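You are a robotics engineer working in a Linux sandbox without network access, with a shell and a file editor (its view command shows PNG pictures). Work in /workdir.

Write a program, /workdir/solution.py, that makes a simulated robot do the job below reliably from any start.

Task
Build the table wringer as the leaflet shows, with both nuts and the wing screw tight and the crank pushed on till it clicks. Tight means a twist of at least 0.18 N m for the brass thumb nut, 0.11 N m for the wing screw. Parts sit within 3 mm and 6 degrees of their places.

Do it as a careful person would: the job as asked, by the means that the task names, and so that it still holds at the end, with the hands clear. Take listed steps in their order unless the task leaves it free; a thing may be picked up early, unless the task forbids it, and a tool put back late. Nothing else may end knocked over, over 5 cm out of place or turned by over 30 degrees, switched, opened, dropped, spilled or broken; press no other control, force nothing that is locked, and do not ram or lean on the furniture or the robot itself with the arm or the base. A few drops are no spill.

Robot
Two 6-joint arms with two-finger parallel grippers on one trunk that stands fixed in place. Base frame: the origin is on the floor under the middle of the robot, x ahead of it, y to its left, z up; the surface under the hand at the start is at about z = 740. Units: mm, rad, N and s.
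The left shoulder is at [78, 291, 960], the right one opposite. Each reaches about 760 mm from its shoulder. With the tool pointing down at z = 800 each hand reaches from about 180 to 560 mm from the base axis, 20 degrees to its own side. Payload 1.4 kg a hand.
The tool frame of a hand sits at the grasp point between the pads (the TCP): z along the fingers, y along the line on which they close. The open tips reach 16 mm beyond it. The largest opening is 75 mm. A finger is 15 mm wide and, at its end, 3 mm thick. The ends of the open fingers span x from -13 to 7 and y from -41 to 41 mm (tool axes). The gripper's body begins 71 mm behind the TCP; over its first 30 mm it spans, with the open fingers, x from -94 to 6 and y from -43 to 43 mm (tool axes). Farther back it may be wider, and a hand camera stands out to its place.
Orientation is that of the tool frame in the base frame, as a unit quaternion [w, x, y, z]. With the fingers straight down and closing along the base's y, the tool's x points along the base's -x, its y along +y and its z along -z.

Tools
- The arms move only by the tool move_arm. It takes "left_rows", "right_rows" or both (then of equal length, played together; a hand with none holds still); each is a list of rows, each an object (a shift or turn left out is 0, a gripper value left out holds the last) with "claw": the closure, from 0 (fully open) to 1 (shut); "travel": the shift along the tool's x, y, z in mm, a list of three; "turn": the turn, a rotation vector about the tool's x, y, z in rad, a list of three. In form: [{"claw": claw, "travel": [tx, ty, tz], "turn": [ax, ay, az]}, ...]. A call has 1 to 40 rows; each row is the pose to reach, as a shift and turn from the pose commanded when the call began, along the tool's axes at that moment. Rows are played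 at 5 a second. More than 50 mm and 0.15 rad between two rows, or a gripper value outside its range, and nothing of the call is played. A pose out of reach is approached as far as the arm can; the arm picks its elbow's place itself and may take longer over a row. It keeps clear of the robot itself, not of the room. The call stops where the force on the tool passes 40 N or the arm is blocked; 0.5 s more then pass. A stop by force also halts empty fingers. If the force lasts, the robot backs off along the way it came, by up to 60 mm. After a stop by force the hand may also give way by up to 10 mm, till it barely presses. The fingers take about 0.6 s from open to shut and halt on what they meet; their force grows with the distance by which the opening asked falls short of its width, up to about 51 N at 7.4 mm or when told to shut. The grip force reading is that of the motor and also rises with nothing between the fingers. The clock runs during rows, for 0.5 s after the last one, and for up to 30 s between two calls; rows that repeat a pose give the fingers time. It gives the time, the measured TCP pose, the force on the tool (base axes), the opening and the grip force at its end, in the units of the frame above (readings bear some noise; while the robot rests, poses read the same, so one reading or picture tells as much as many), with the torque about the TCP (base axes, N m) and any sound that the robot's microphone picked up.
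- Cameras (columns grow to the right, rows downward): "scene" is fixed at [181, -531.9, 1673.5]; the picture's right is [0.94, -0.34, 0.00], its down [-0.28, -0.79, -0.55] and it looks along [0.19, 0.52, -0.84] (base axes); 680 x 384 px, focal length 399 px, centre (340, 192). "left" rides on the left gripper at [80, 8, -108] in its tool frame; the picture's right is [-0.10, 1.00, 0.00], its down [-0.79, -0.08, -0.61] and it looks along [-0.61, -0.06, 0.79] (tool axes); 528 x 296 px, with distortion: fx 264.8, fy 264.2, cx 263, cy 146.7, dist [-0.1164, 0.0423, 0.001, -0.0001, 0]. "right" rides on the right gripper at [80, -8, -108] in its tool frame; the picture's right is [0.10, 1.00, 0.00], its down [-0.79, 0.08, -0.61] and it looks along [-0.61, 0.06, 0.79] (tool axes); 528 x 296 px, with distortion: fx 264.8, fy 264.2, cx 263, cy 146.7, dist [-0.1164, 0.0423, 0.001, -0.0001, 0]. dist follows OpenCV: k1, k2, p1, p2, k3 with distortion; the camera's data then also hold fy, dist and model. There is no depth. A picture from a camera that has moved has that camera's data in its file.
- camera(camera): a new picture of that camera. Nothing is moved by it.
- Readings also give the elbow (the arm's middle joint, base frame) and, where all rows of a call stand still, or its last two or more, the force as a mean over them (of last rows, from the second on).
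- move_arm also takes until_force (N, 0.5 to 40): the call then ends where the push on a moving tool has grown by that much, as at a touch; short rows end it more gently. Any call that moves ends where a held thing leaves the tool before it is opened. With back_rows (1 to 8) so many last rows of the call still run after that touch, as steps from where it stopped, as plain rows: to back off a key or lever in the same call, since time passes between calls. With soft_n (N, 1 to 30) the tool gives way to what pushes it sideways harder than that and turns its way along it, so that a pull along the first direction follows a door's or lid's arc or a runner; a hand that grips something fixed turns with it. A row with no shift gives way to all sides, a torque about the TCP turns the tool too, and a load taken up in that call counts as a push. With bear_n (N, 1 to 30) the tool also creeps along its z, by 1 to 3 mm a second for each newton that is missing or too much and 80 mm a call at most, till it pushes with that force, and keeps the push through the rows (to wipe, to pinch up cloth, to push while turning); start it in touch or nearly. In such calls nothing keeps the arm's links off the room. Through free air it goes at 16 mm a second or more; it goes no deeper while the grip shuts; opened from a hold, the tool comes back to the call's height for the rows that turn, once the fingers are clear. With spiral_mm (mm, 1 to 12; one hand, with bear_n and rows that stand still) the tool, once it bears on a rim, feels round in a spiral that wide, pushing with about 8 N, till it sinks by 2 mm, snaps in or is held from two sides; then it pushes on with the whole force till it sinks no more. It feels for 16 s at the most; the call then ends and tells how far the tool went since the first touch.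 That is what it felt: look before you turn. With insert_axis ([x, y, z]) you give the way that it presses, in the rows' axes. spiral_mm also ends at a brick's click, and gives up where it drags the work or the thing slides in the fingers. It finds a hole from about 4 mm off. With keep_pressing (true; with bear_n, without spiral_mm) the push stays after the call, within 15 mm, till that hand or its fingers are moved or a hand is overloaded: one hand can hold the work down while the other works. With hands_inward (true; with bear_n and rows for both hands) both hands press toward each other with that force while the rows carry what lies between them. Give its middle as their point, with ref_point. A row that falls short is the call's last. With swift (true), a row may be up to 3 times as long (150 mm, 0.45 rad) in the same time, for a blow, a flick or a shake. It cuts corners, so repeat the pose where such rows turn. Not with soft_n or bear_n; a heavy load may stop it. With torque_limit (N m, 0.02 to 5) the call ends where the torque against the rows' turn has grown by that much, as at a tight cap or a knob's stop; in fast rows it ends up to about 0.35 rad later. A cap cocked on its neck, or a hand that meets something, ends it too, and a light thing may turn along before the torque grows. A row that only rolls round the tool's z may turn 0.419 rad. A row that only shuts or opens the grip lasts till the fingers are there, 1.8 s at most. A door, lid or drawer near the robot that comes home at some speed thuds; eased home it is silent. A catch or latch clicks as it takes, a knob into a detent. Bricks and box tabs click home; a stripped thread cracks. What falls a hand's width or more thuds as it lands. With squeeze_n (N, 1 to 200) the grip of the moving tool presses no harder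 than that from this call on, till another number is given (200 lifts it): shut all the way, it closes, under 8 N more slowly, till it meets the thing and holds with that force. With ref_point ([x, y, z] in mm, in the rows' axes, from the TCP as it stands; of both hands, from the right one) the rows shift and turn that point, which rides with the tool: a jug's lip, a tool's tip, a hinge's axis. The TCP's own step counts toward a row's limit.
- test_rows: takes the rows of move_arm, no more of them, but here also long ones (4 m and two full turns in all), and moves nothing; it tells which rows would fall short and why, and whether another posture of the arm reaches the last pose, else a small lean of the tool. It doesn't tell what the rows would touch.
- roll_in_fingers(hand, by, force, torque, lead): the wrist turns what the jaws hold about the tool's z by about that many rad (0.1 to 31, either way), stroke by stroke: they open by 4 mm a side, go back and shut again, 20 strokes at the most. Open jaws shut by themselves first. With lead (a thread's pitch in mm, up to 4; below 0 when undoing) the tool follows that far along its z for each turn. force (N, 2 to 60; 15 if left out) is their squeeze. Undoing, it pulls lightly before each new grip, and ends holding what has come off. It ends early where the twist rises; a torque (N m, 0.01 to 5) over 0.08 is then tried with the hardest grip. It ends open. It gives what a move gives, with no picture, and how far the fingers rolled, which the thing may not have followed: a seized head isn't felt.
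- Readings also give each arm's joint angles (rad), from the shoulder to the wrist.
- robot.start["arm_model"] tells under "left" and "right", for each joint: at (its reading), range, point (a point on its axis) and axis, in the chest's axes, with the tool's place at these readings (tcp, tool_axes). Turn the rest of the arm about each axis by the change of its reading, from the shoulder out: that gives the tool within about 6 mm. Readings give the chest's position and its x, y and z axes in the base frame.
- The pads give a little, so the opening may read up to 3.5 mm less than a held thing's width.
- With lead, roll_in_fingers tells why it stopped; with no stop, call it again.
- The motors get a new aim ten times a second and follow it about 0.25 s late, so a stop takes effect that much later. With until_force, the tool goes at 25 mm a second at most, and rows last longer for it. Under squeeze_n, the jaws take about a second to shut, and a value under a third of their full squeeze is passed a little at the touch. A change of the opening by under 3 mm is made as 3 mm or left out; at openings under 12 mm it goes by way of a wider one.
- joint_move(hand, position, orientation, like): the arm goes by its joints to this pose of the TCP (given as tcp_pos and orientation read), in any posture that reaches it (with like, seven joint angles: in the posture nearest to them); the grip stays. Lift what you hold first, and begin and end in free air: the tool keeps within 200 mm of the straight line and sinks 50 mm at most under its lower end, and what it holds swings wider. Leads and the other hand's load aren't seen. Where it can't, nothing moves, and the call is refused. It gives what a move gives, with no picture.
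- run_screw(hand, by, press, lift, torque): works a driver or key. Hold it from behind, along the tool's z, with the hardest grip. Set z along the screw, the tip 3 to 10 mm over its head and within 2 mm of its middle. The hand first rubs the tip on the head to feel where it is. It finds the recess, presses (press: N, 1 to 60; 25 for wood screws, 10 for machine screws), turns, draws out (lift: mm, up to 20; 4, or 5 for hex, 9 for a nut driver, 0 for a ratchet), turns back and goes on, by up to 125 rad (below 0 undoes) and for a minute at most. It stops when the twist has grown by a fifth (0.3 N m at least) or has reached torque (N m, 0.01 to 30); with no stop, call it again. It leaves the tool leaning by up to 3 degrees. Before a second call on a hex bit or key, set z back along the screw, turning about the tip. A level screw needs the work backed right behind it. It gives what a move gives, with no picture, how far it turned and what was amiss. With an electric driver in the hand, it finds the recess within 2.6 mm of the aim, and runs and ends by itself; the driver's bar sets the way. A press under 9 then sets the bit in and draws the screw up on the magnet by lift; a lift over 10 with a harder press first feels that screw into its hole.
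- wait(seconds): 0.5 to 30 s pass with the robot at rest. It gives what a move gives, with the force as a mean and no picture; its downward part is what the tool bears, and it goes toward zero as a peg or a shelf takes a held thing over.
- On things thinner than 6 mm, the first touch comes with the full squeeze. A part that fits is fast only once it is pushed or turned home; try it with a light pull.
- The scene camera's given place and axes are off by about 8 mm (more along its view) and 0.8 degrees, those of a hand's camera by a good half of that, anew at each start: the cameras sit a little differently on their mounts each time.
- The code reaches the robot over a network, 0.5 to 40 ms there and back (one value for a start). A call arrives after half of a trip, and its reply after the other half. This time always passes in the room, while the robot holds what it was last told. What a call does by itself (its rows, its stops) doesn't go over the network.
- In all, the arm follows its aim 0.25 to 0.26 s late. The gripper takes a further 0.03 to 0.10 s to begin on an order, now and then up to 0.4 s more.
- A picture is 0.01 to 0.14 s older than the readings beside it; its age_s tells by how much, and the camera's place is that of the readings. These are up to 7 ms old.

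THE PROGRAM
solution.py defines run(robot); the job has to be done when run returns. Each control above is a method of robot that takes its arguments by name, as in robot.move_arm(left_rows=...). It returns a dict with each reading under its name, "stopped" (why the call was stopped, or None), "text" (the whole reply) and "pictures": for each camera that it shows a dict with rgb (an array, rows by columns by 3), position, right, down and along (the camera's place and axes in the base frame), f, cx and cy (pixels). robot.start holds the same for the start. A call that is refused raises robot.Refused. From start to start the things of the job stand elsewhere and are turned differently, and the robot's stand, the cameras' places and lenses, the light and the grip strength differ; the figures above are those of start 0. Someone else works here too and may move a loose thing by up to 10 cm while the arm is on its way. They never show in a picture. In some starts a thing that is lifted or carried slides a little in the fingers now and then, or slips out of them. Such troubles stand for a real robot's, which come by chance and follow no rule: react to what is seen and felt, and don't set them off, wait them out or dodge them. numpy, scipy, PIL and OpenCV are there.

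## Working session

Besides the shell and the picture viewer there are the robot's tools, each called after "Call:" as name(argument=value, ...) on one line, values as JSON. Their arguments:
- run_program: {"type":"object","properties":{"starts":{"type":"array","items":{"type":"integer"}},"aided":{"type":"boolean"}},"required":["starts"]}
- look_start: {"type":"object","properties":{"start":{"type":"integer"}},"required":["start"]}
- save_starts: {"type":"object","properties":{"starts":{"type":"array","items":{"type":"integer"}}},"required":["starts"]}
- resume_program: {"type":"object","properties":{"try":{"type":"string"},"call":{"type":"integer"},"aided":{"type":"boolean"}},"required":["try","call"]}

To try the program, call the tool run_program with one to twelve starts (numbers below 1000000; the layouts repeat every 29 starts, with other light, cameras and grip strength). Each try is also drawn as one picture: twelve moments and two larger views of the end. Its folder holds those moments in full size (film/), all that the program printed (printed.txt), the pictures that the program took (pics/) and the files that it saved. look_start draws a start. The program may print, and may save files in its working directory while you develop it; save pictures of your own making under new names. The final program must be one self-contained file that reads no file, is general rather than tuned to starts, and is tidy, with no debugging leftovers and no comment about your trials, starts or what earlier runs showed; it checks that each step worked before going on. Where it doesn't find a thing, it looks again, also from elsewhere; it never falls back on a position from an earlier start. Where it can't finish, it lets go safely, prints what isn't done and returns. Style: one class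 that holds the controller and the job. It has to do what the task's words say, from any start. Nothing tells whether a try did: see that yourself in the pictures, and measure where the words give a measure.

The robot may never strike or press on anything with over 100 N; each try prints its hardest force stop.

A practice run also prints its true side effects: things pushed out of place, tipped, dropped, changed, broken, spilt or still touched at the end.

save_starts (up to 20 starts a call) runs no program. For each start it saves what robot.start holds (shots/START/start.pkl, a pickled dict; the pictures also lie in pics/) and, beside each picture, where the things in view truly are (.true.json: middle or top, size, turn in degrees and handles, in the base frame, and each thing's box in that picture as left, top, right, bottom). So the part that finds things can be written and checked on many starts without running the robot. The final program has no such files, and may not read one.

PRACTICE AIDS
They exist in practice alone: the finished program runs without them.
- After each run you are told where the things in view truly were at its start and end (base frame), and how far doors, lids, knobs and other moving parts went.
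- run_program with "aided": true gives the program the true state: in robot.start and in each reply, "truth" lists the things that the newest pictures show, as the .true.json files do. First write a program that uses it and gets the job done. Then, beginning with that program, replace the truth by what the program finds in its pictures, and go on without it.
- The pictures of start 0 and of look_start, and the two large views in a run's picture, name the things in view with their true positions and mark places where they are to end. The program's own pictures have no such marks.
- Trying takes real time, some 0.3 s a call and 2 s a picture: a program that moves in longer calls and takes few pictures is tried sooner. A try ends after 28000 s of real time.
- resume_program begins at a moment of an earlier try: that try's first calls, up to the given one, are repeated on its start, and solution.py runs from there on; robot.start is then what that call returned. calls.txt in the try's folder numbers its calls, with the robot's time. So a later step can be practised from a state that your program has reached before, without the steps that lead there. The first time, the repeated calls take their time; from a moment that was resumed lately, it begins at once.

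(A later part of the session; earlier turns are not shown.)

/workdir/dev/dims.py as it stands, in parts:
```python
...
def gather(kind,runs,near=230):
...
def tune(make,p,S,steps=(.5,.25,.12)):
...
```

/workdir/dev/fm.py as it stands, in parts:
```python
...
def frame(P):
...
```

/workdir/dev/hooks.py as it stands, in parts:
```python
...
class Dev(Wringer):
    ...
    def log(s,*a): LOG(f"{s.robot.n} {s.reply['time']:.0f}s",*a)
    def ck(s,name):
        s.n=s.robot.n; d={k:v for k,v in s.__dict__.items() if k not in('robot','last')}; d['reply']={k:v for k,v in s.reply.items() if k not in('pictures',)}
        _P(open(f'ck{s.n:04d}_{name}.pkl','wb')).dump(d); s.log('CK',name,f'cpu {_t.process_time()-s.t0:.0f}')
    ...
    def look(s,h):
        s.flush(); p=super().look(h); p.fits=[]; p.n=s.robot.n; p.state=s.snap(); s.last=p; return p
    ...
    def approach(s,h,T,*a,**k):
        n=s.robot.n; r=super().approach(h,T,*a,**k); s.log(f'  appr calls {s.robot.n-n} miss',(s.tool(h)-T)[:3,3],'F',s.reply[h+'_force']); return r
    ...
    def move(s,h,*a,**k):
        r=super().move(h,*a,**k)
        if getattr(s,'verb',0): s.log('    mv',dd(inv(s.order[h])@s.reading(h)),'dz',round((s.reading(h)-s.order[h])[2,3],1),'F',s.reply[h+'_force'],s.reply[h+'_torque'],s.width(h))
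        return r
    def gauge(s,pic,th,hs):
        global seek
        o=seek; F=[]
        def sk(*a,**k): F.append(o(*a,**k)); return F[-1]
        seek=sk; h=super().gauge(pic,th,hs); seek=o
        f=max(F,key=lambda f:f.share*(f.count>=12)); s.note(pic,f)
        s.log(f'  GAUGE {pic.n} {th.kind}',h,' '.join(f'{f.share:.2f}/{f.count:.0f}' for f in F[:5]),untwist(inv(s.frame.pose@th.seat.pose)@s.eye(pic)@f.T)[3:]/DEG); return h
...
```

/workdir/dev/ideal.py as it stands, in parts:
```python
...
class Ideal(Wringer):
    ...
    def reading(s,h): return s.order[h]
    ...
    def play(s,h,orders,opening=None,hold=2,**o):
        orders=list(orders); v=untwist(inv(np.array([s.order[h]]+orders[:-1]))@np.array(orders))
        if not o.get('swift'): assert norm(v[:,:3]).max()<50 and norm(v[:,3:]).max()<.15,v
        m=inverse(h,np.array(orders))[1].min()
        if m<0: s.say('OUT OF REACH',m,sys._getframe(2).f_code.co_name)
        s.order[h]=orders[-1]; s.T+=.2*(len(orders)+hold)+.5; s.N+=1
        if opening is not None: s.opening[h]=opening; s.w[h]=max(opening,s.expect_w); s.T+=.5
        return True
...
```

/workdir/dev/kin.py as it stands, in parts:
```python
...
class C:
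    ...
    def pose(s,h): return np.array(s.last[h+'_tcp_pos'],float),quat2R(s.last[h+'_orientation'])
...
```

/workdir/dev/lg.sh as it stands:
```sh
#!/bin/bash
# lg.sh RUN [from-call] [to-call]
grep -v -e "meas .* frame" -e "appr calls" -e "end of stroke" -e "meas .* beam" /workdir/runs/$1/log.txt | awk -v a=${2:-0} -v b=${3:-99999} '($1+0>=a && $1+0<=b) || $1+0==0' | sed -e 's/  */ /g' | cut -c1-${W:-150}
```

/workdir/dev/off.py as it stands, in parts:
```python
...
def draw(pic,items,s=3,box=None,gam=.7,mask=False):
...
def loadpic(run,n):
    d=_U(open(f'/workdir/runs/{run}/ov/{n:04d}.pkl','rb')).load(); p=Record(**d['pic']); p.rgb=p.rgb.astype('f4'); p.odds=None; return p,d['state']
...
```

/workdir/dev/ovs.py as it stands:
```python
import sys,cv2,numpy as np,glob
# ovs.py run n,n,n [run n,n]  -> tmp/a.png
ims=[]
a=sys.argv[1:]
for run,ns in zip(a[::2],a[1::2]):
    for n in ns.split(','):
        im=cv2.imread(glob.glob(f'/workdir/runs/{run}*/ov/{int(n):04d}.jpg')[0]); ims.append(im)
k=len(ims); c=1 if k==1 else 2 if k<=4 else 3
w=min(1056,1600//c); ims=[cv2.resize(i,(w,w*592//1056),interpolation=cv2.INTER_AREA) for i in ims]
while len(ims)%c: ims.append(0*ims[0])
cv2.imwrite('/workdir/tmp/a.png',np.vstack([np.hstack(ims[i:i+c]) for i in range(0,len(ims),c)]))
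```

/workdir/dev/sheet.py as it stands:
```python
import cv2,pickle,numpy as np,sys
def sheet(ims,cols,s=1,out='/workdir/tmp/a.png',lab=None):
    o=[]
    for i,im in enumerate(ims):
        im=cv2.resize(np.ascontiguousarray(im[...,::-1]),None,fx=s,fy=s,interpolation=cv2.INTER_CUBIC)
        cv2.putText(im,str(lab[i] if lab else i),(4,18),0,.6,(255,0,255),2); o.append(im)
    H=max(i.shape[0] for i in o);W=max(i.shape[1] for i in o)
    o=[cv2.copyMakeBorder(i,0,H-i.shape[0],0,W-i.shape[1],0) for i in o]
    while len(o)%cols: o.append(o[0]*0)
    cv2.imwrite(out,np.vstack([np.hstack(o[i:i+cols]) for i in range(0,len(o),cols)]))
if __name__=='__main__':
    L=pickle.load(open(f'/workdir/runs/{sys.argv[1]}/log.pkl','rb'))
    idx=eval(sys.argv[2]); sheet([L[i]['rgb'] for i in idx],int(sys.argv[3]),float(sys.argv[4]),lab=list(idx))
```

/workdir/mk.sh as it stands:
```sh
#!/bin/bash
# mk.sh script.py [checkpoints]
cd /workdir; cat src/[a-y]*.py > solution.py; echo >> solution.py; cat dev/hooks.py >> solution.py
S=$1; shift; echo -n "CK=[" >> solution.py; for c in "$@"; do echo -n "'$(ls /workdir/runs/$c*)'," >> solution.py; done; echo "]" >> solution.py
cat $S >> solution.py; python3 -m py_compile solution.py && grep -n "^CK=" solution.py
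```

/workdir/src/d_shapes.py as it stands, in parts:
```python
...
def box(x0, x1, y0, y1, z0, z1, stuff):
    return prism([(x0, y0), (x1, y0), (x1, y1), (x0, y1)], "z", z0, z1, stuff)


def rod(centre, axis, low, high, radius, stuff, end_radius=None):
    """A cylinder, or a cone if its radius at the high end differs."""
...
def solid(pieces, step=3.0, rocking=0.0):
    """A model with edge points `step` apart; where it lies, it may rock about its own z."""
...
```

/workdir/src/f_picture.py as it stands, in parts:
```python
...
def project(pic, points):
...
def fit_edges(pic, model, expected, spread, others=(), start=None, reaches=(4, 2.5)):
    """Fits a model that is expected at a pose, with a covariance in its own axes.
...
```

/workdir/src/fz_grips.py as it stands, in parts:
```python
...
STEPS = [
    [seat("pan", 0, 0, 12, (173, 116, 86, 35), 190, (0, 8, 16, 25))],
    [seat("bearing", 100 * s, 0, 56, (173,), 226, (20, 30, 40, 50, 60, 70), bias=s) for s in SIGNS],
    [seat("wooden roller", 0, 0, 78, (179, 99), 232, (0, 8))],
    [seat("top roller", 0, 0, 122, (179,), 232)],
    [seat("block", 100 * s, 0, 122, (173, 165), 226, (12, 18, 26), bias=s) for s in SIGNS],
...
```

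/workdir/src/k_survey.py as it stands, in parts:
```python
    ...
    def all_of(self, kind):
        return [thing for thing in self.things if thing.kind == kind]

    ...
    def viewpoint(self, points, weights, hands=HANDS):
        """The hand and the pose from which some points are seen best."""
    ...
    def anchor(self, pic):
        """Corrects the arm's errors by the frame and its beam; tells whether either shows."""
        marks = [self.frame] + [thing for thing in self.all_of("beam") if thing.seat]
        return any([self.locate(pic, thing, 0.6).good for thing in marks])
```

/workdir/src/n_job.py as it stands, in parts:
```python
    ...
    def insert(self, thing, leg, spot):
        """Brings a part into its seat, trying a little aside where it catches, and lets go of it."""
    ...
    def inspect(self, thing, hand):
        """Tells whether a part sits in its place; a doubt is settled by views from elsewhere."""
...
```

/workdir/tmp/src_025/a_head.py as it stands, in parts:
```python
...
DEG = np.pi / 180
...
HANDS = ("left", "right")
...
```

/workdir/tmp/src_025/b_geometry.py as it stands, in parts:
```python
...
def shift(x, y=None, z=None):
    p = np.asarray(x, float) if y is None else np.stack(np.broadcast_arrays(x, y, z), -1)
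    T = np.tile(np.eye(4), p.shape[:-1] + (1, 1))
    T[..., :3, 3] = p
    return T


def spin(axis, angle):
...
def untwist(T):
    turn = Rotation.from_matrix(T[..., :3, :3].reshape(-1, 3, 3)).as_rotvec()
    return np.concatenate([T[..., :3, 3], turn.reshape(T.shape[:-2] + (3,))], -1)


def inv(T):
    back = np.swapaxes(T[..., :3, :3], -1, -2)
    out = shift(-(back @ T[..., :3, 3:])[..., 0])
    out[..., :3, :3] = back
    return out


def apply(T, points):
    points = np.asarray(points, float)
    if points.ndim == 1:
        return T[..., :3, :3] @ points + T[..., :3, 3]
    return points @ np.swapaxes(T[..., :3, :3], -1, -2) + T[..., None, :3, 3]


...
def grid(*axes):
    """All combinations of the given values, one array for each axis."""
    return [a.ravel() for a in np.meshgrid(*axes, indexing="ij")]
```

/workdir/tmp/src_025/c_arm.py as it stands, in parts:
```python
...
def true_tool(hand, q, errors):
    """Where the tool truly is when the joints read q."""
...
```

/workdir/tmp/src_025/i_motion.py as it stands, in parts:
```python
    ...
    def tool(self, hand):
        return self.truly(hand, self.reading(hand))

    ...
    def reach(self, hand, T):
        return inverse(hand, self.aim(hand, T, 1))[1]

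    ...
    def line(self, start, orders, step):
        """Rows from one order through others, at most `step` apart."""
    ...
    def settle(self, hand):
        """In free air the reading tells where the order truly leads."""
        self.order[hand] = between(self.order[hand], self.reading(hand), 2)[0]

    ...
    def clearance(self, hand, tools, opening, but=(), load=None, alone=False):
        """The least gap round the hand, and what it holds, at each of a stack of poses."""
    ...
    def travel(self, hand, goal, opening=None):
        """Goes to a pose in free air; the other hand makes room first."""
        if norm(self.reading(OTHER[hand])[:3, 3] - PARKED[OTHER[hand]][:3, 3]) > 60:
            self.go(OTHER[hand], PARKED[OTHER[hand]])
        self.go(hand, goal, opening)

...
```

View /workdir/tmp/a.png

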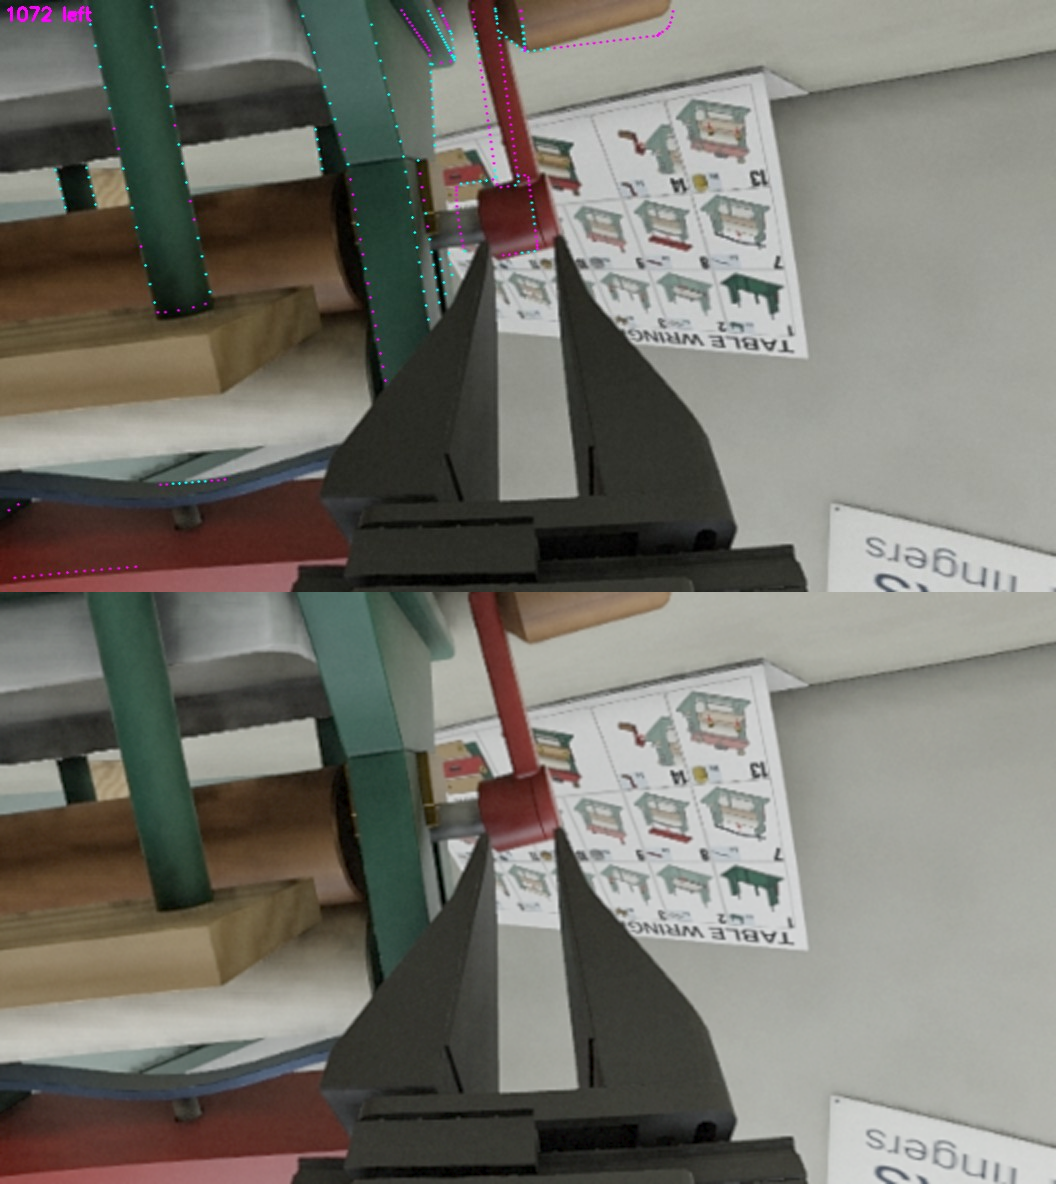

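```bash
cd /workdir; cat > dev/s12.py <<'E'
def tr(s):
    s.robot.camera(camera='scene'); T=s.robot.truth
    s.log('TRUTH',[(t['name'],t['centre'],t['size'],t['yaw'],t['tilt'],t['foot_top_z']) for t in T if any(k in t['name'] for k in('frame','crank','wooden'))])
def script(s):
    sp=STEPS[-1][0]; th=s.all_of('crank')[0]; but=[th]+s.all_of('wooden roller')
    az,el,roll=grid(np.arange(-90,91,30),np.arange(10,76,10),np.arange(0,360,30))
    P=shift(21.4,0,0)@spin('x',az*DEG)@spin('y',-(90+el)*DEG)@spin('z',roll*DEG)@shift(-1,0,-16)
    base=s.frame.pose@shift(120,0,78); best=(-9,)
    for hh in HANDS:
        T=base@P; ax=s.frame.pose[:3,0]
        m=np.min([s.reach(hh,shift(d*ax)@T) for d in (25,0,-60)],0)
        g=np.minimum(s.clearance(hh,shift(-4*ax)@T,0,but,alone=True),s.clearance(hh,shift(25*ax)@T,0,alone=True))
        v=np.where((m>0.05)&(g>4),np.minimum(m,.25)*4+np.minimum(g,15)/15-el/60,-9); k=v.argmax()
        s.log(hh,(v>-9).sum(),v[k],az[k],el[k],roll[k],m[k],g[k]); best=max(best,(v[k],hh,T[k]),key=lambda b:b[0])
    _,h,T=best
    s.travel(h,shift(25*ax)@T,0); s.settle(h); s.gauge(s.look(h),th,[6]); T=s.frame.pose@inv(base@shift(-120,0,-78))@T; ax=s.frame.pose[:3,0]
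    s.approach(h,shift(12*ax)@T,1.2,3); s.anchor(s.look(h)); o=s.order[h]; s.ck('before')
    for k in range(1,20):
        s.play(h,s.line(s.order[h],[shift(-5*k*ax)@o],3),hold=1)
        s.log('push',(inv(s.frame.pose)@s.tool(h)-inv(s.frame.pose)@T)[:3,3],'lead',(inv(s.frame.pose)@s.order[h]-inv(s.frame.pose)@s.reading(h))[:3,3],'F',np.array(s.reply[h+'_force'])@s.frame.pose[:3,:3])
        if 'click' in s.reply['text'] or s.reply['stopped']: s.log(s.reply['text'][-400:],list(s.reply)); break
        if k%3==0: s.look(h)
    s.look(h); tr(s); s.move(h,shift(25*ax)@T,8); s.gauge(s.look(h),th,[0]); tr(s); s.ck('pushed')
E
./mk.sh dev/s12.py 031_start58/ck1073_loose; tail -3 runs/031_start58/calls.txt
```

```text
2557:CK=['/workdir/runs/031_start58/ck1073_loose.pkl',]
1071 1887.8 s wait
1072 1887.8 s camera
1073 1888.0 s camera
```

Call:
resume_program(try="031_start58", call=1073, aided=true)

```text
start 58: the program ran to its end; ended at 1921 s after 32 calls; force stops 1, the hardest at 40 N; side effects: none; picture: runs/032_start58/film.png
truly, at the start (base frame, mm): wringer frame middle [526.0, 91.0, 849.0], turned 67.0 degrees; drip pan middle [339.0, 459.0, 750.0], turned -113.0 degrees; bronze bearing middle [317.0, 242.0, 751.0], turned -118.0 degrees; pressure block middle [446.0, -363.0, 753.0], turned 83.0 degrees; bronze bearing middle [497.0, 273.0, 751.0], turned -80.0 degrees; pressure block middle [262.0, -145.0, 753.0], turned -23.0 degrees; wooden roller middle [493.0, 433.0, 770.0], turned -11.0 degrees; top roller middle [575.0, 427.0, 770.0], turned 169.0 degrees; leaf spring middle [354.0, 53.0, 750.0], turned -90.0 degrees; top beam middle [294.0, 88.0, 750.0], turned -93.0 degrees; steel collar middle [292.0, -355.0, 746.0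], turned 101.0 degrees; feed board middle [471.0, -166.0, 746.0], turned -87.0 degrees; cloth guide middle [267.0, -210.0, 751.0], turned 142.0 degrees; steel collar middle [532.0, -188.0, 746.0], turned -20.0 degrees; feed board middle [597.0, -189.0, 746.0], turned -85.0 degrees; cloth guide middle [489.0, -281.0, 751.0], turned 111.0 degrees
truly, at the end (base frame, mm): wringer frame middle [332.0, 108.0, 849.0], turned 50.0 degrees; drip pan middle [336.0, 114.0, 764.0], turned -130.0 degrees; bronze bearing middle [399.0, 187.0, 809.0], turned 50.0 degrees; pressure block middle [400.0, 188.0, 876.0], turned -130.0 degrees; wooden roller middle [340.0, 118.0, 820.0], turned 139.0 degrees; top roller middle [335.0, 112.0, 864.0], turned 140.0 degrees; leaf spring middle [334.0, 112.0, 895.0], turned 50.0 degrees; top beam middle [334.0, 111.0, 926.0], turned -130.0 degrees; steel collar middle [412.0, 178.0, 938.0], turned -13.0 degrees; feed board middle [291.0, 149.0, 834.0], turned -130.0 degrees; cloth guide middle [340.0, 29.0, 851.0], turned 75.0 degrees; feed board middle [379.0, 74.0, 834.0], turned -130.0 degrees; cloth guide middle [418.0, 120.0, 851.0], turned -36.0 degrees; brass thumb nut middle [412.0, 178.0, 952.0], turned -80.0 degrees; brass thumb nut middle [258.0, 46.0, 952.0], turned -100.0 degrees; wing screw middle [334.0, 111.0, 937.0], turned -150.0 degrees
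```

```bash
cd /workdir; W=700 dev/lg.sh 032_start58; ls runs/032_start58/ov | grep jpg | tr '\n' ' '
```

```text
1073 1885s left 54 1.1666666666666665 -60 50 0 0.3324496933955572 21.1945130666097
1073 1885s right 0 -9.0 -90 10 0 -2.706257134103276 -34.070674419403076
1075 1896s GAUGE 1075 crank None 0.28/199 [ 0.2 -0.3 0.9]
1079 1900s CK before cpu 2
1080 1901s push [ 8.8 0.7 -0.9] lead [ 0.2 -1.7 3.3] F [ 8.8 -1.3 -5. ]
1081 1902s push [ 3.5 0.3 -0.5] lead [ 0.5 -1.4 2.8] F [ 8.6 -1.2 -4.3]
1082 1903s push [ 2.6 -1.9 -1.9] lead [-3.4 0.7 4. ] F [10.1 -0.4 -4.8]
1084 1904s push [ 1.7 -3.4 -4.2] lead [-7.4 2.2 6.1] F [12.3 -1.7 -4.2]
1085 1906s push [ 0.6 -5.3 -5.4] lead [-11.2 4. 7.1] F [13.9 -1.8 -4.4]
1086 1907s > move_arm | heard: snap stops so far: 8, the hardest at 48 N
1086 1907s push [-1.3 -6.7 -7.2] lead [-14.2 5.2 8.7] F [16.2 -0.6 -2.7]
1088 1908s push [-2.2 -8.9 -8. ] lead [-18.1 7.3 9.4] F [17.9 -0.9 -4.3]
1089 1909s push [-4. -9.9 -8.9] lead [-21.1 8.3 10.1] F [19.4 -1.1 -3.7]
1090 1910s push [ -7.7 -11.6 -15. ] lead [-22.2 9.9 16.1] F [17.4 -4.3 -8. ]
1092 1911s push [ -8.9 -11.8 -15.1] lead [-25.9 10.1 16.1] F [21.5 -2.3 -4.5]
1093 1912s push [-10. -13. -15.3] lead [-29.7 11.2 16.2] F [26.4 0.2 -2.3]
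1094 1914s push [-10.8 -14.1 -15.4] lead [-33.8 12.2 16.2] F [28.3 0.5 -1.2]
1096 1915s push [-12.1 -14.4 -15.7] lead [-37.3 12.4 16.4] F [32.3 4.5 2.7]
1097 1916s push [-14. -15.4 -16.5] lead [-40.3 13.4 17.1] F [34.8 7.2 2.7]
1098 1917s push [-15.4 -16.5 -17.5] lead [-43.8 14.4 18. ] F [37.3 7.9 3. ]
1100 1918s > move_arm | stops so far: 9, the hardest at 48 N stopped in row 3 (left hand): the force on the tool passed its limit at 40 N (the readings are from after the stop); the commanded pose is now the measured one
1100 1918s push [ -8.7 -18.5 -19.8] lead [0. 0. 0.] F [4.5 2.3 4.6]
1100 1918s ow: [83.0, -329.8, 1222.9]
left joints allow a turn about the tool's z of: [2.443, -1.745]
chest position: [-0.1, 0.1, 960.1]
chest axes: [[1.0, -0.0001, 0.0], [0.0001, 1.0, -0.0001], [0.0, 0.0001, 1.0]]
stops so far: 9, the hardest at 48 N
stopped in row 3 (left hand): the force on the tool passed its limit at 40 N (the readings are from after the stop); the commanded pose is now the measured one ['stopped', 'text', 'time', 'left_tcp_pos', 'left_orientation', 'left_force', 'left_torque', 'left_width', 'left_grasp_force', 'left_joint angles', 'left_elbow', 'right_tcp_pos', 'right_orientation', 'right_force', 'right_torque', 'right_width', 'right_grasp_force', 'right_joint angles', 'right_elbow', "left joints allow a turn about the tool's z of", 'chest position', 'chest axes', 'stops so far', 'stopped in row 3 (left hand)', 'truth', 'pictures']
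1102 1918s TRUTH [('wringer frame', [332.0, 108.0, 849.0], [242.0, 140.0, 218.0], 50.0, 0, [740.0, 958.0]), ('wooden roller', [340.0, 118.0, 820.0], [44.0, 44.0, 253.0], 139.0, 90, [793.0, 847.0]), ('crank', [434.0, 228.0, 790.0], [84.0, 24.0, 70.0], 141.0, 90, [748.0, 832.0])]
1104 1920s GAUGE 1104 crank [-1.2 0.6 0.9] 0.88/178 [ 0. -0.2 -0.2]
1105 1920s TRUTH [('wringer frame', [332.0, 108.0, 849.0], [242.0, 140.0, 218.0], 50.0, 0, [740.0, 958.0]), ('wooden roller', [340.0, 118.0, 820.0], [44.0, 44.0, 253.0], 139.0, 90, [793.0, 847.0])]
1105 1920s CK pushed cpu 2
1075.jpg 1079.jpg 1083.jpg 1087.jpg 1091.jpg 1095.jpg 1099.jpg 1101.jpg 1104.jpg 
```

```bash
cd /workdir; export OMP_NUM_THREADS=1; sed -n 30,60p dev/off.py | cut -c1-220; cat > dev/s12.py <<'E'
def tr(s):
    T=s.robot.truth
    s.log('TRUTH',[(t['name'][:6],t['centre'],t['yaw']) for t in T if any(k in t['name'] for k in('frame','crank','roller','beam','bearing'))])
def script(s):
    for pts in ([(-117,0,78),(-117,6,84),(-88,22,78),(-117,-6,84)],[(-117,6,84),(-88,22,78)],[(-117,-6,84),(-88,-22,78)],[(88,22,78),(118,6,78)],[(88,-22,78),(118,-6,78)]):
      for k in range(2):
        P=apply(s.frame.pose,np.array(pts)*(1,1.3,1)+(0,0,2)); h,T=s.viewpoint(P,np.ones(len(P)))
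        if h: s.travel(h,T,5); s.anchor(s.look(h)); tr(s)
E
./mk.sh dev/s12.py 032_start58/ck1105
```

```text
def crop(pic,M,T,size=330,others=()):
    u=project(pic,apply(T,M.corners)); a=np.clip(u.min(0)-8,0,[510,280]); b=np.clip(u.max(0)+8,a+10,[528,296]); im=draw(pic,[(M,T),*others],4,(*a,*b)); s=size/max(im.shape[:2]); return cv2.resize(im,None,fx=s,fy=s,interp
exec(open('/workdir/dev/hooks.py').read().split('class Dev')[0].replace('precision=1','precision=2'))
def loadck(pat):
    s=Wringer.__new__(Wringer); s.__dict__.update(_U(open(glob.glob('/workdir/runs/'+pat+'*')[0],'rb')).load()); return s
def loadpic(run,n):
    d=_U(open(f'/workdir/runs/{run}/ov/{n:04d}.pkl','rb')).load(); p=Record(**d['pic']); p.rgb=p.rgb.astype('f4'); p.odds=None; return p,d['state']
def allpics(run): return [loadpic(run,int(f[-8:-4]))[0] for f in sorted(glob.glob(f'/workdir/runs/{run}/ov/*.pkl'))]
2557:CK=['/workdir/runs/032_start58/ck1105_pushed.pkl',]
```

Call:
resume_program(try="032_start58", call=1105, aided=true)

```text
start 58: the program ran to its end; ended at 1971 s after 19 calls; force stops 1, the hardest at 40 N; side effects: none; picture: runs/033_start58/film.png
truly, at the start (base frame, mm): wringer frame middle [526.0, 91.0, 849.0], turned 67.0 degrees; drip pan middle [339.0, 459.0, 750.0], turned -113.0 degrees; bronze bearing middle [317.0, 242.0, 751.0], turned -118.0 degrees; pressure block middle [446.0, -363.0, 753.0], turned 83.0 degrees; bronze bearing middle [497.0, 273.0, 751.0], turned -80.0 degrees; pressure block middle [262.0, -145.0, 753.0], turned -23.0 degrees; wooden roller middle [493.0, 433.0, 770.0], turned -11.0 degrees; top roller middle [575.0, 427.0, 770.0], turned 169.0 degrees; leaf spring middle [354.0, 53.0, 750.0], turned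 -90.0 degrees; top beam middle [294.0, 88.0, 750.0], turned -93.0 degrees; steel collar middle [292.0, -355.0, 746.0], turned 101.0 degrees; feed board middle [471.0, -166.0, 746.0], turned -87.0 degrees; cloth guide middle [267.0, -210.0, 751.0], turned 142.0 degrees; steel collar middle [532.0, -188.0, 746.0], turned -20.0 degrees; feed board middle [597.0, -189.0, 746.0], turned -85.0 degrees; cloth guide middle [489.0, -281.0, 751.0], turned 111.0 degrees
truly, at the end (base frame, mm): wringer frame middle [332.0, 108.0, 849.0], turned 50.0 degrees; drip pan middle [336.0, 114.0, 764.0], turned -130.0 degrees; bronze bearing middle [399.0, 187.0, 809.0], turned 50.0 degrees; pressure block middle [400.0, 188.0, 876.0], turned -130.0 degrees; wooden roller middle [340.0, 118.0, 820.0], turned 139.0 degrees; top roller middle [335.0, 112.0, 864.0], turned 140.0 degrees; leaf spring middle [334.0, 112.0, 895.0], turned 50.0 degrees; top beam middle [334.0, 111.0, 926.0], turned -130.0 degrees; steel collar middle [412.0, 178.0, 938.0], turned -13.0 degrees; feed board middle [291.0, 149.0, 834.0], turned -130.0 degrees; cloth guide middle [340.0, 29.0, 851.0], turned 75.0 degrees; feed board middle [379.0, 74.0, 834.0], turned -130.0 degrees; cloth guide middle [418.0, 120.0, 851.0], turned -36.0 degrees; brass thumb nut middle [412.0, 178.0, 952.0], turned -80.0 degrees; brass thumb nut middle [258.0, 46.0, 952.0], turned -100.0 degrees; wing screw middle [334.0, 111.0, 937.0], turned -150.0 degrees
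```

```bash
cd /workdir; W=400 dev/lg.sh 033_start58 | head -5; L=$(ls runs/033_start58/ov | grep jpg | sed 's/.jpg//' | tr '\n' ',' | sed 's/,$//'); echo $L; python3 dev/ovs.py 033_start58 $L
```

```text
1108 1930s TRUTH [('wringe', [332.0, 108.0, 849.0], 50.0), ('bronze', [399.0, 187.0, 809.0], 50.0), ('wooden', [340.0, 118.0, 820.0], 139.0), ('top ro', [335.0, 112.0, 864.0], 140.0), ('top be', [334.0, 111.0, 926.0], -130.0)]
1112 1940s TRUTH [('wringe', [332.0, 108.0, 849.0], 50.0), ('bronze', [270.0, 35.0, 809.0], -130.0), ('wooden', [340.0, 118.0, 820.0], 139.0), ('top ro', [335.0, 112.0, 864.0], 140.0), ('top be', [334.0, 111.0, 926.0], -130.0)]
1114 1942s TRUTH [('wringe', [332.0, 108.0, 849.0], 50.0), ('bronze', [270.0, 35.0, 809.0], -130.0), ('wooden', [340.0, 118.0, 820.0], 139.0), ('top ro', [335.0, 112.0, 864.0], 140.0), ('top be', [334.0, 111.0, 926.0], -130.0)]
1118 1954s TRUTH [('wringe', [332.0, 108.0, 849.0], 50.0), ('bronze', [270.0, 35.0, 809.0], -130.0), ('wooden', [340.0, 118.0, 820.0], 139.0), ('top ro', [335.0, 112.0, 864.0], 140.0), ('top be', [334.0, 111.0, 926.0], -130.0)]
1120 1957s TRUTH [('wringe', [332.0, 108.0, 849.0], 50.0), ('bronze', [270.0, 35.0, 809.0], -130.0), ('wooden', [340.0, 118.0, 820.0], 139.0), ('top ro', [335.0, 112.0, 864.0], 140.0), ('top be', [334.0, 111.0, 926.0], -130.0)]
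1108,1112,1114,1118,1120,1124
```

View /workdir/tmp/a.png

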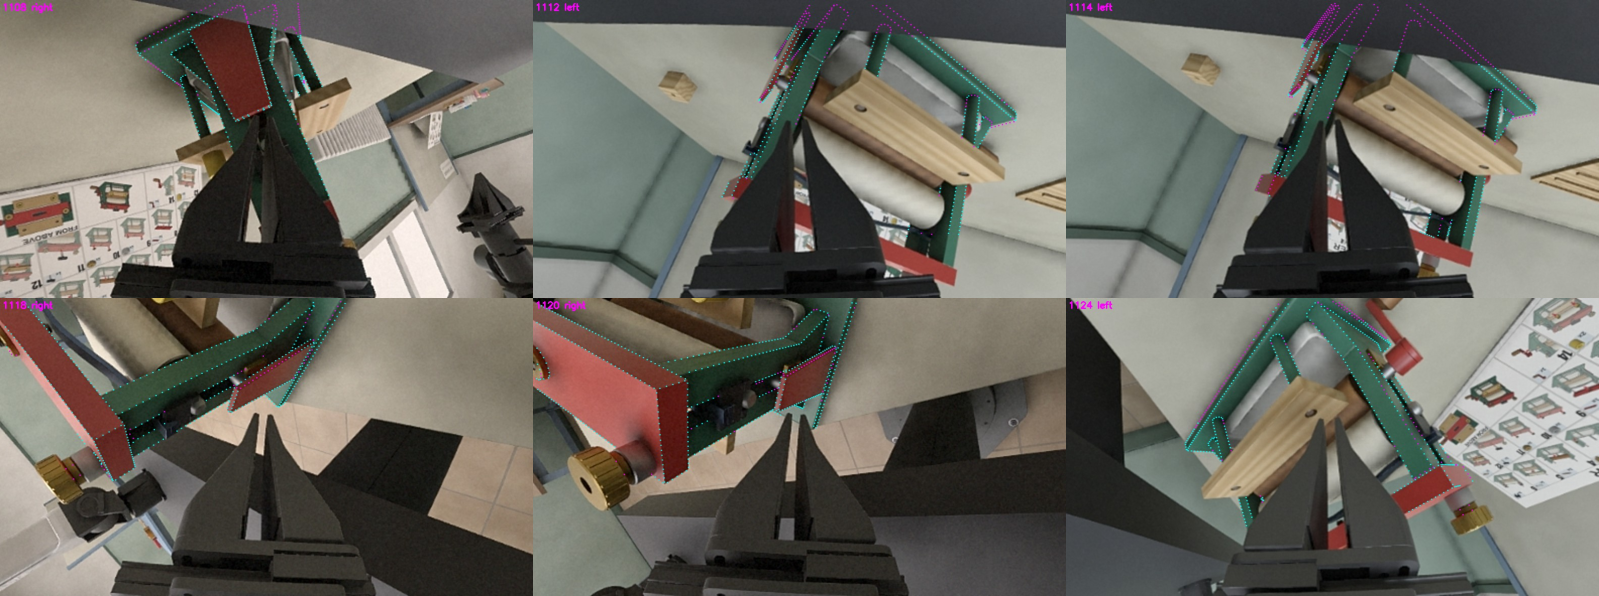

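```bash
cd /workdir; export OMP_NUM_THREADS=1; cat > tmp/t1.py <<'E'
import sys; sys.path.insert(0,'/workdir/dev')
from off import *
ims=[]
for n in (1112,1114,1118,1124):
    pic,st=loadpic('033_start58',n); eye=true_tool(pic.hand,pic.q,st['errors'][pic.hand])@st['mount'][pic.hand]
    F=st['things'][0]; oth=[(o.model,inv(eye)@o.pose) for o in st['things'][1:] if o.seat]
    f=fit_edges(pic,F.model,inv(eye)@F.pose,np.diag([9]*3+[1e-3]*3),oth,reaches=(5,3,2.5,2.5))
    R=[o for o in st['things'] if o.kind=='wooden roller'][0]
    oth=[(F.model,f.T)]+[(o.model,f.T@inv(F.pose)@o.pose) for o in st['things'][1:] if o.seat and o is not R]
    g=fit_edges(pic,R.model,f.T@shift(-2,0,78),np.diag([9,.5,.5,1e-6,1e-4,1e-4]),oth,reaches=(4,2.5,2.5))
    print(n,f.share,g.share,untwist(inv(f.T@shift(0,0,78))@g.T)[:3],np.sqrt(1/g.info[0,0]))
    for c in ((-117,0,78),(-88,15,78)) if n<1124 else ((118,0,78),(88,15,78)):
        u=project(pic,apply(f.T,c)); b=np.r_[u-22,u+22].round()
        ims.append(cv2.resize(draw(pic,[(F.model,f.T),(R.model,f.T@shift(0,0,78))],8,b,gam=.55),(352,352)))
cv2.imwrite('/workdir/tmp/a.png',np.vstack([np.hstack(ims[0::2]),np.hstack(ims[1::2])])[...,::-1])
E
python3 tmp/t1.py
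```

```text
1112 0.7507937148716501 0.44302028453505904 [-2.12  0.18 -0.35] 0.2543420502598076
1114 0.6224138759839394 0.8879651126327966 [-1.95 -0.09  0.03] 0.3174351711542653
1118 0.8913322667967379 0.7206529462967014 [-2.83  0.28  0.22] 0.5185511012380692
1124 0.6974365567670493 0.7537252768890496 [-1.22 -0.05  0.28] 0.28326419111715595
```

View /workdir/tmp/a.png

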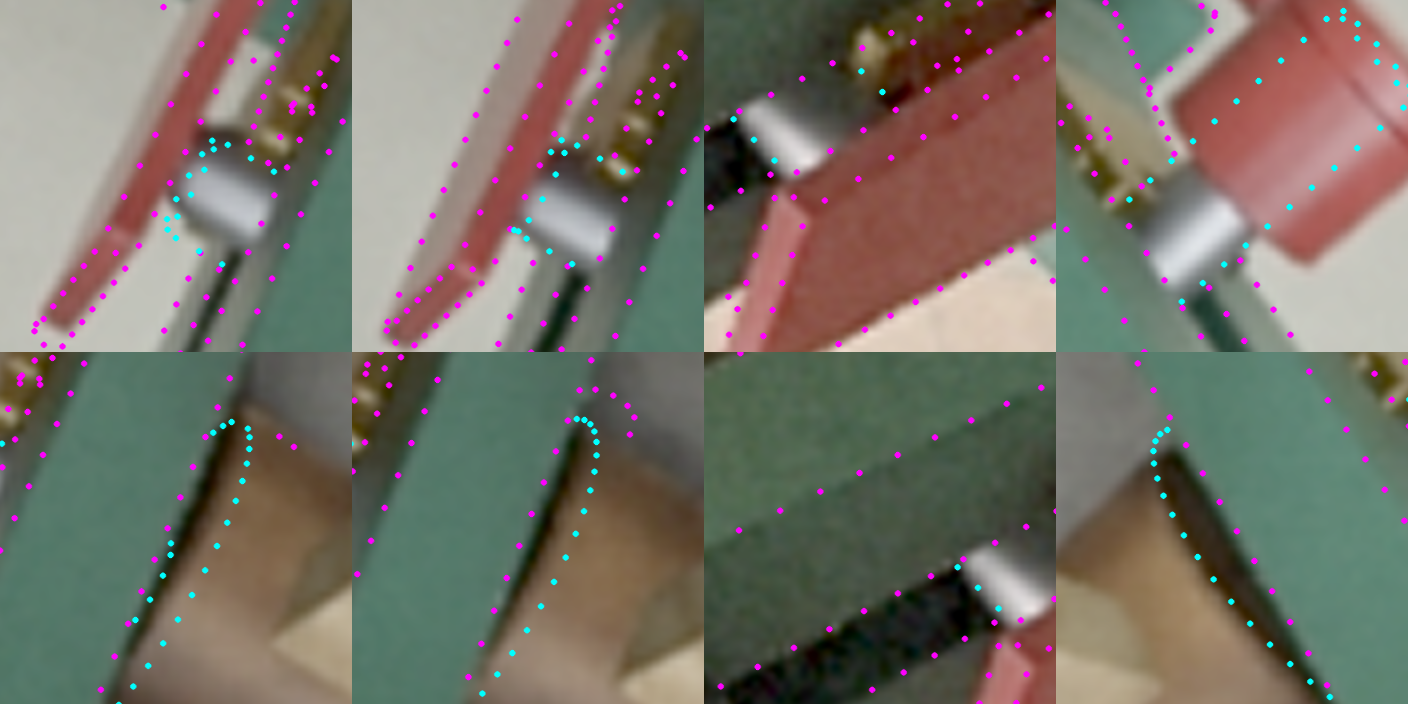

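```bash
cd /workdir; export OMP_NUM_THREADS=1; cat src/m_walk.py | head -120; python3 - <<'E'
import sys; sys.path.insert(0,'/workdir/dev')
from dims import *
S=gather('crank',['030_start58','031_start58','025_start58','025_start60','025_start63','023_start61','023_start62'],260); print(len(S),sum(s.held for s in S))
def make(h0=0,h1=21.4,r=11.7,a0=12.1,a1=18.4,w=7.6,e=65.7,c=60,g0=25.3,g1=65.5,g2=68.2,R=12):
    return solid([rod((0, 0), "x", h0, h1, r, "red"), rod((0, 0), "x", h0-0.02, h0+0.01, 6.9, "hole"),
                  box(a0, a1, 9, e, -w, w, "red"),
                  rod((c, 0), "x", a1, g0, 5, "beech", R), rod((c, 0), "x", g0, g1, R, "beech"),
                  rod((c, 0), "x", g1, g2, R, "beech", 10.5)], 2)
import inspect
print(tune(make,{k:v.default for k,v in inspect.signature(make).parameters.items()},S[:26]))
E
```

```text
    # -- bringing the frame within reach --------------------------------------------------------

    def stranded(self, pose):
        """The things that the frame would screen off at a pose; None if it can't be built there."""
        kept, screened = (self.things, self.frame), []
        self.frame = thing_at("frame", pose)
        self.things = [self.frame] + [thing for thing in self.things if thing.kind in FIXTURES]
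        try:
            for spot in (spot for step in STEPS for spot in step):
                part = thing_at(spot.kind, pose @ spot.pose)
                self.things.append(part)
                costs = self.rate(part, self.seating(spot)).rated
                if costs.min() > 4.5 or (spot.kind in THREADS and not self.turning(part, spot)):
                    return None
                if spot.kind == "board" and not any(
                        (costs + self.rate(part, place).rated).min() < 8 for place in self.perches(part)):
                    return None
                screened += [thing for thing in kept[0] if thing.kind == spot.kind
                             and norm((thing.pose - pose)[:2, 3]) < 330 and np.isinf(self.pick_cost(thing))]
            return screened if all(map(self.movable, screened)) else None
        finally:
            self.things, self.frame = kept

    @staticmethod
    def movable(thing):
        """Whether a thing may be set down elsewhere; a roller would roll away."""
        return thing.kind in GRIPS and "roller" not in thing.kind

    def gaps_round_frame(self, poses, zone):
        """How far each of the things lies outside a zone of the frame at each of some poses."""
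        gaps = []
        for thing in self.things:
            points = apply(thing.pose, thing.model.points)
            points = points[points[:, 2] < TABLE + 60]
            if thing is self.frame or thing.lost or not len(points):
                gaps.append(np.full(poses.shape[:-2], FAR))
            else:
                points = points[np.unique((points[:, :2] / 15).round(), True, axis=0)[1]]
                gaps.append(outside(apply(inv(poses), points), zone).min(-1))
        return np.stack(gaps, -1)

    def least_gaps(self):
        """How near the frame may come to each thing."""
        return np.minimum(self.gaps_round_frame(self.frame.pose, FOOTPRINT) - 4, 16)

    @staticmethod
    def cheek_tools(poses, end, grips):
        """Tool poses that hold one end of the frame, for each of its poses and each grip."""
        return (poses @ spin("z", (end < 0) * np.pi))[..., None, :, :] @ grips.poses

    def walks(self, banned):
        """Series of swings that end at a station, the cheapest first."""
        fixed = np.array([not self.movable(thing) for thing in self.things])
        least, crowds = self.least_gaps(), self.gaps_round_frame(STATIONS, WORK_ZONE) <= 0
        ends, angles = grid(SIGNS, np.r_[-50:0:5, 5:51:5] * DEG)
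        motions = swinging(ends[:, None], angles[:, None], np.linspace(0, 1, 5))
        moves = [k for k in range(len(ends)) if (ends[k], angles[k]) not in banned]
        poses, paths = self.frame.pose[None], np.zeros((1, 0), int)
        touched, found = np.zeros((1, len(fixed)), bool), []
        while len(poses) and paths.shape[1] + 3 < min([walk.cost for walk in found] + [12]):
            node, move = grid(range(len(poses)), range(len(ends)) if paths.size else moves)
            new = poses[node] @ motions[move, -1]
            misses = norm(apply(new, CHEEKS)[:, None] - apply(STATIONS, CHEEKS)).sum(-1)
            ahead = (~touched * 1.0) @ (crowds * (1 + 50 * fixed)).T + touched.sum(1)[:, None]
            best, miss = np.argsort((misses / 100 + ahead[node]).min(1)), misses.min(1)
            cells = np.c_[new[:, :2, 3] / (8 + 12 * (miss[:, None] > 100)), yaw_of(new) / 0.08]
            best = best[np.sort(np.unique(cells[best].round(), True, axis=0)[1])][:600]
            sweeps = poses[node[best], None] @ motions[move[best]]
            hit = self.gaps_round_frame(sweeps[:, 1:], FOOTPRINT).min(1) < least
            good = ~hit[:, fixed].any(1) & (
                apply_planes(self.table, apply(sweeps, CHEEKS)).max((1, 2)) < -25)
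            tools = [self.cheek_tools(sweeps[good, ::2], ends[move[best[good]], None], grips)
                     for grips in CHEEK_GRIPS]
            tools = shift(0, 0, HEAVE) @ np.concatenate(tools, 2)
            good[good] = np.max([inverse(hand, tools)[1].min(1) for hand in HANDS], (0, 2)) > 0.2
            best = best[good]
            poses, paths = new[best], np.c_[paths[node[best]], move[best]]
            touched = touched[node[best]] | hit[good]
            there = np.flatnonzero(miss[best] < 40)
            for k, hit in zip(there, self.gaps_round_frame(poses[there], WORK_ZONE) <= 0):
                if not hit[fixed].any():
                    found.append(Record(
                        swings=list(zip(ends[paths[k]], angles[paths[k]])), pose=poses[k],
                        in_way=[self.things[i] for i in np.flatnonzero(touched[k] | hit)],
                        cost=paths.shape[1] + (touched[k] | hit).sum() + miss[best[k]] / 15))
        return sorted(found, key=lambda walk: walk.cost)

    def swing_grip(self, end, angle):
        """The hand, the grip and its width that suit a swing best; None if there is none."""
        poses, choices = self.frame.pose @ swinging(end, angle, np.linspace(0, 1, 5)), []
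        for hand, grips in product(HANDS, CHEEK_GRIPS):
            tools = self.cheek_tools(poses, end, grips)
            ends = np.stack([self.backed(tools[0], 75), self.backed(tools[-1], 75)])
            margin = self.reach(hand, np.r_[shift(0, 0, HEAVE) @ tools, ends]).min(0)
            for k in np.flatnonzero(margin > 0.1):
                opening = min(grips.width + 24, OPEN)
                way = np.array([self.backed(tools[0, k], mm) for mm in (0, 20, 45, 75)])
                gap = min(self.clearance(hand, way, opening, alone=True).min(),
                          self.clearance(hand, tools[:, k], opening, [self.frame], alone=True).min())
                if gap > 4:
                    choices.append((min(margin[k], 0.35) - abs(grips.tilts[k]) / 250 + min(gap, 10) / 50,
                                    hand, inv(poses[0]) @ tools[0, k], grips.width))
        return max(choices, key=lambda choice: choice[0])[1:] if choices else None

    def swing(self, end, angle, hand, grip, width):
        """Lifts one end of the frame a little and swings it round the other."""
        opening = min(width + 24, OPEN)
        self.travel(hand, self.backed(self.frame.pose @ grip, 75), opening)
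        self.settle(hand)
        if not self.anchor(self.look(hand)):
            self.refind_frame()
            return
        tool = self.frame.pose @ grip
        self.move(hand, self.backed(tool, 16), 12, hold=0)
        self.approach(hand, tool, 2.5, 1)
        self.set_fingers(hand, 0)
        held = inv(self.tool(hand)) @ self.frame.pose
        if width - 4 < self.width(hand) < width + 6:
            way = self.frame.pose @ swinging(end, angle, np.linspace(0, 1, 9)) @ grip
            if self.move(hand, shift(0, 0, HEAVE) @ tool, 6, hold=1):
28 13
start 0.3 0.84
0.5 0.284 0.84 {'h0': 0, 'h1': 21.4, 'r': 11.7, 'a0': 12.1, 'a1': 18.4, 'w': 7.6, 'e': 65.2, 'c': 60, 'g0': 25.3, 'g1': 65.0, 'g2': 68.7, 'R': 12}
0.25 0.267 0.86 {'h0': 0, 'h1': 21.15, 'r': 11.7, 'a0': 11.85, 'a1': 18.4, 'w': 7.35, 'e': 65.45, 'c': 60, 'g0': 25.55, 'g1': 65.75, 'g2': 68.7, 'R': 12}
0.12 0.248 0.87 {'h0': -0.36, 'h1': 21.03, 'r': 11.7, 'a0': 11.85, 'a1': 18.4, 'w': 7.35, 'e': 65.33, 'c': 60, 'g0': 25.43, 'g1': 65.87, 'g2': 68.7, 'R': 11.88}
{'h0': -0.36, 'h1': 21.03, 'r': 11.7, 'a0': 11.85, 'a1': 18.4, 'w': 7.35, 'e': 65.33, 'c': 60, 'g0': 25.43, 'g1': 65.87, 'g2': 68.7, 'R': 11.88}
```

```bash
cd /workdir; sed -n 120,210p src/m_walk.py; sed -n 101,125p src/d_shapes.py
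```

```text
            if self.move(hand, shift(0, 0, HEAVE) @ tool, 6, hold=1):
                self.move(hand, shift(0, 0, HEAVE) @ way, 12)
            rise = self.tool(hand)[2, 3] - tool[2, 3]
            self.play(hand, self.line(self.order[hand], [shift(0, 0, -rise - 6) @ self.order[hand]], 4))
        self.relax(hand)
        pose = self.tool(hand) @ held
        self.frame.pose = flat(*pose[:2, 3], yaw_of(pose))
        self.doubt(self.frame, 7, 0.06)
        self.set_fingers(hand, opening)
        self.settle(hand)
        self.move(hand, self.backed(self.truly(hand, self.order[hand]), np.array([[15], [75]])), [6, 14])
        if not self.anchor(self.look(hand)):
            self.refind_frame()

    def refind_frame(self):
        """Looks at the frame from elsewhere."""
        points = apply(self.frame.pose, self.frame.model.points[::10])
        for attempt in range(4):
            self.doubt(self.frame, 10 + 5 * attempt, 0.08)
            hand, tool = self.viewpoint(points, np.ones(len(points)))
            if hand:
                self.travel(hand, tool, 5)
                if self.anchor(self.look(hand)):
                    return
        raise Setback("the frame is not where it should be")

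    def clear_away(self, thing, walk):
        """Puts a thing where the frame will not come, and where it can be fetched later."""
        sweep, pose = [], self.frame.pose
        for end, angle in walk.swings:
            sweep += list(pose @ swinging(end, angle, np.linspace(0, 1, 5)))
            pose = sweep[-1]
        poses, gap = self.free_spots(thing, [(np.array(sweep + [pose]), FOOTPRINT), (pose[None], WORK_ZONE)])
        xy = apply(poses, thing.model.middle)[:, :2]
        spans = np.min([abs(norm(xy - shoulder(hand)[:2]) - 330) for hand in HANDS], 0)
        wish = spans + 0.25 * norm(xy - thing.pose[:2, 3]) - 3 * np.minimum(gap, 40)
        start, places = self.rate(thing, self.source(thing)), []
        for k in np.argsort(wish)[:40]:
            place, kept = self.resting(thing, poses[k]), self.frame.pose
            self.frame.pose = pose
            later = self.rate(thing, place).rated.min()
            self.frame.pose = kept
            places.append((min((self.rate(thing, place).rated + start.rated).min(), 6) + later, place))
            if places[-1][0] < 1.5:
                break
        if not places:
            raise Setback(f"there is no room for the {thing.kind}")
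        place = min(places, key=lambda p: p[0])[1]
        self.set_down(thing, place, place.poses[self.bring(thing, place).last])

    def next_walk(self, banned):
        """The best walk for the frame, which may be none at all, with the things in its way."""
        def options():
            gaps = self.gaps_round_frame(self.frame.pose, WORK_ZONE)
            near = [thing for thing, gap in zip(self.things, gaps) if gap <= 0 and self.movable(thing)]
            yield Record(swings=[], pose=self.frame.pose, in_way=near)
            yield from self.walks(banned)[:15]

        for walk in options():
            screened = self.stranded(walk.pose)
            if screened is not None:
                things = list({id(thing): thing for thing in walk.in_way + screened}.values())
                walk.in_way = [thing for thing in things if self.handy(thing)]
                if walk.swings:
                    sweep = self.frame.pose @ swinging(*walk.swings[0], np.linspace(0.25, 1, 4))
                    hit = self.gaps_round_frame(sweep, FOOTPRINT).min(0) < self.least_gaps()
                    things = [self.things[k] for k in np.flatnonzero(hit)]
                if all(any(thing is other for other in walk.in_way) for thing in things):
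                    return walk
        raise Setback("no way is found to bring the frame within reach")

    def place_frame(self):
        """Walks the frame, like a cupboard, to where both arms can work on it."""
        banned = []
        for _ in range(30):
            walk = self.next_walk(banned)
            for thing in walk.in_way:
                self.clear_away(thing, walk)
            if not walk.swings:
                return
            grip = self.swing_grip(*walk.swings[0])
            banned = [] if grip else banned + walk.swings[:1]
            if grip:
                self.swing(*walk.swings[0], *grip)
        raise Setback("the frame does not come within reach")

FAR = 64.0


def distance(model, points):
    """How far points (in the model's axes) are from it, up to FAR; below 0 inside."""
    cell = 2.5 if model.radius < 200 else 8.0
    origin = model.low - FAR
    if model.field is None:
        size = np.ceil((model.high + FAR - origin) / cell).astype(int) + 1
        model.field = np.full(size, FAR, "f4")
        for piece in model.pieces:
            first = ((piece.corners.min(0) - FAR - origin) / cell).astype(int)
            last = ((piece.corners.max(0) + FAR - origin) / cell).astype(int) + 1
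            window = tuple(slice(a, b) for a, b in zip(first, last))
            cells = [(o + cell * i).astype("f4") for o, i in zip(origin, np.ogrid[window])]
            gaps = [sum(n * c for n, c in zip(plane, cells) if abs(n) > 1e-9) - plane[3]
                    for plane in piece.planes]
            side, end = gaps[0], np.maximum(gaps[-1], gaps[-2])
            for gap in gaps[1:-2]:
                side = np.maximum(side, gap)
            gap = np.where((side > 0) & (end > 0), np.hypot(side, end), np.maximum(side, end))
            model.field[window] = np.minimum(model.field[window], gap)
    return map_coordinates(model.field, ((points - origin) / cell).T, order=1, cval=FAR)
```

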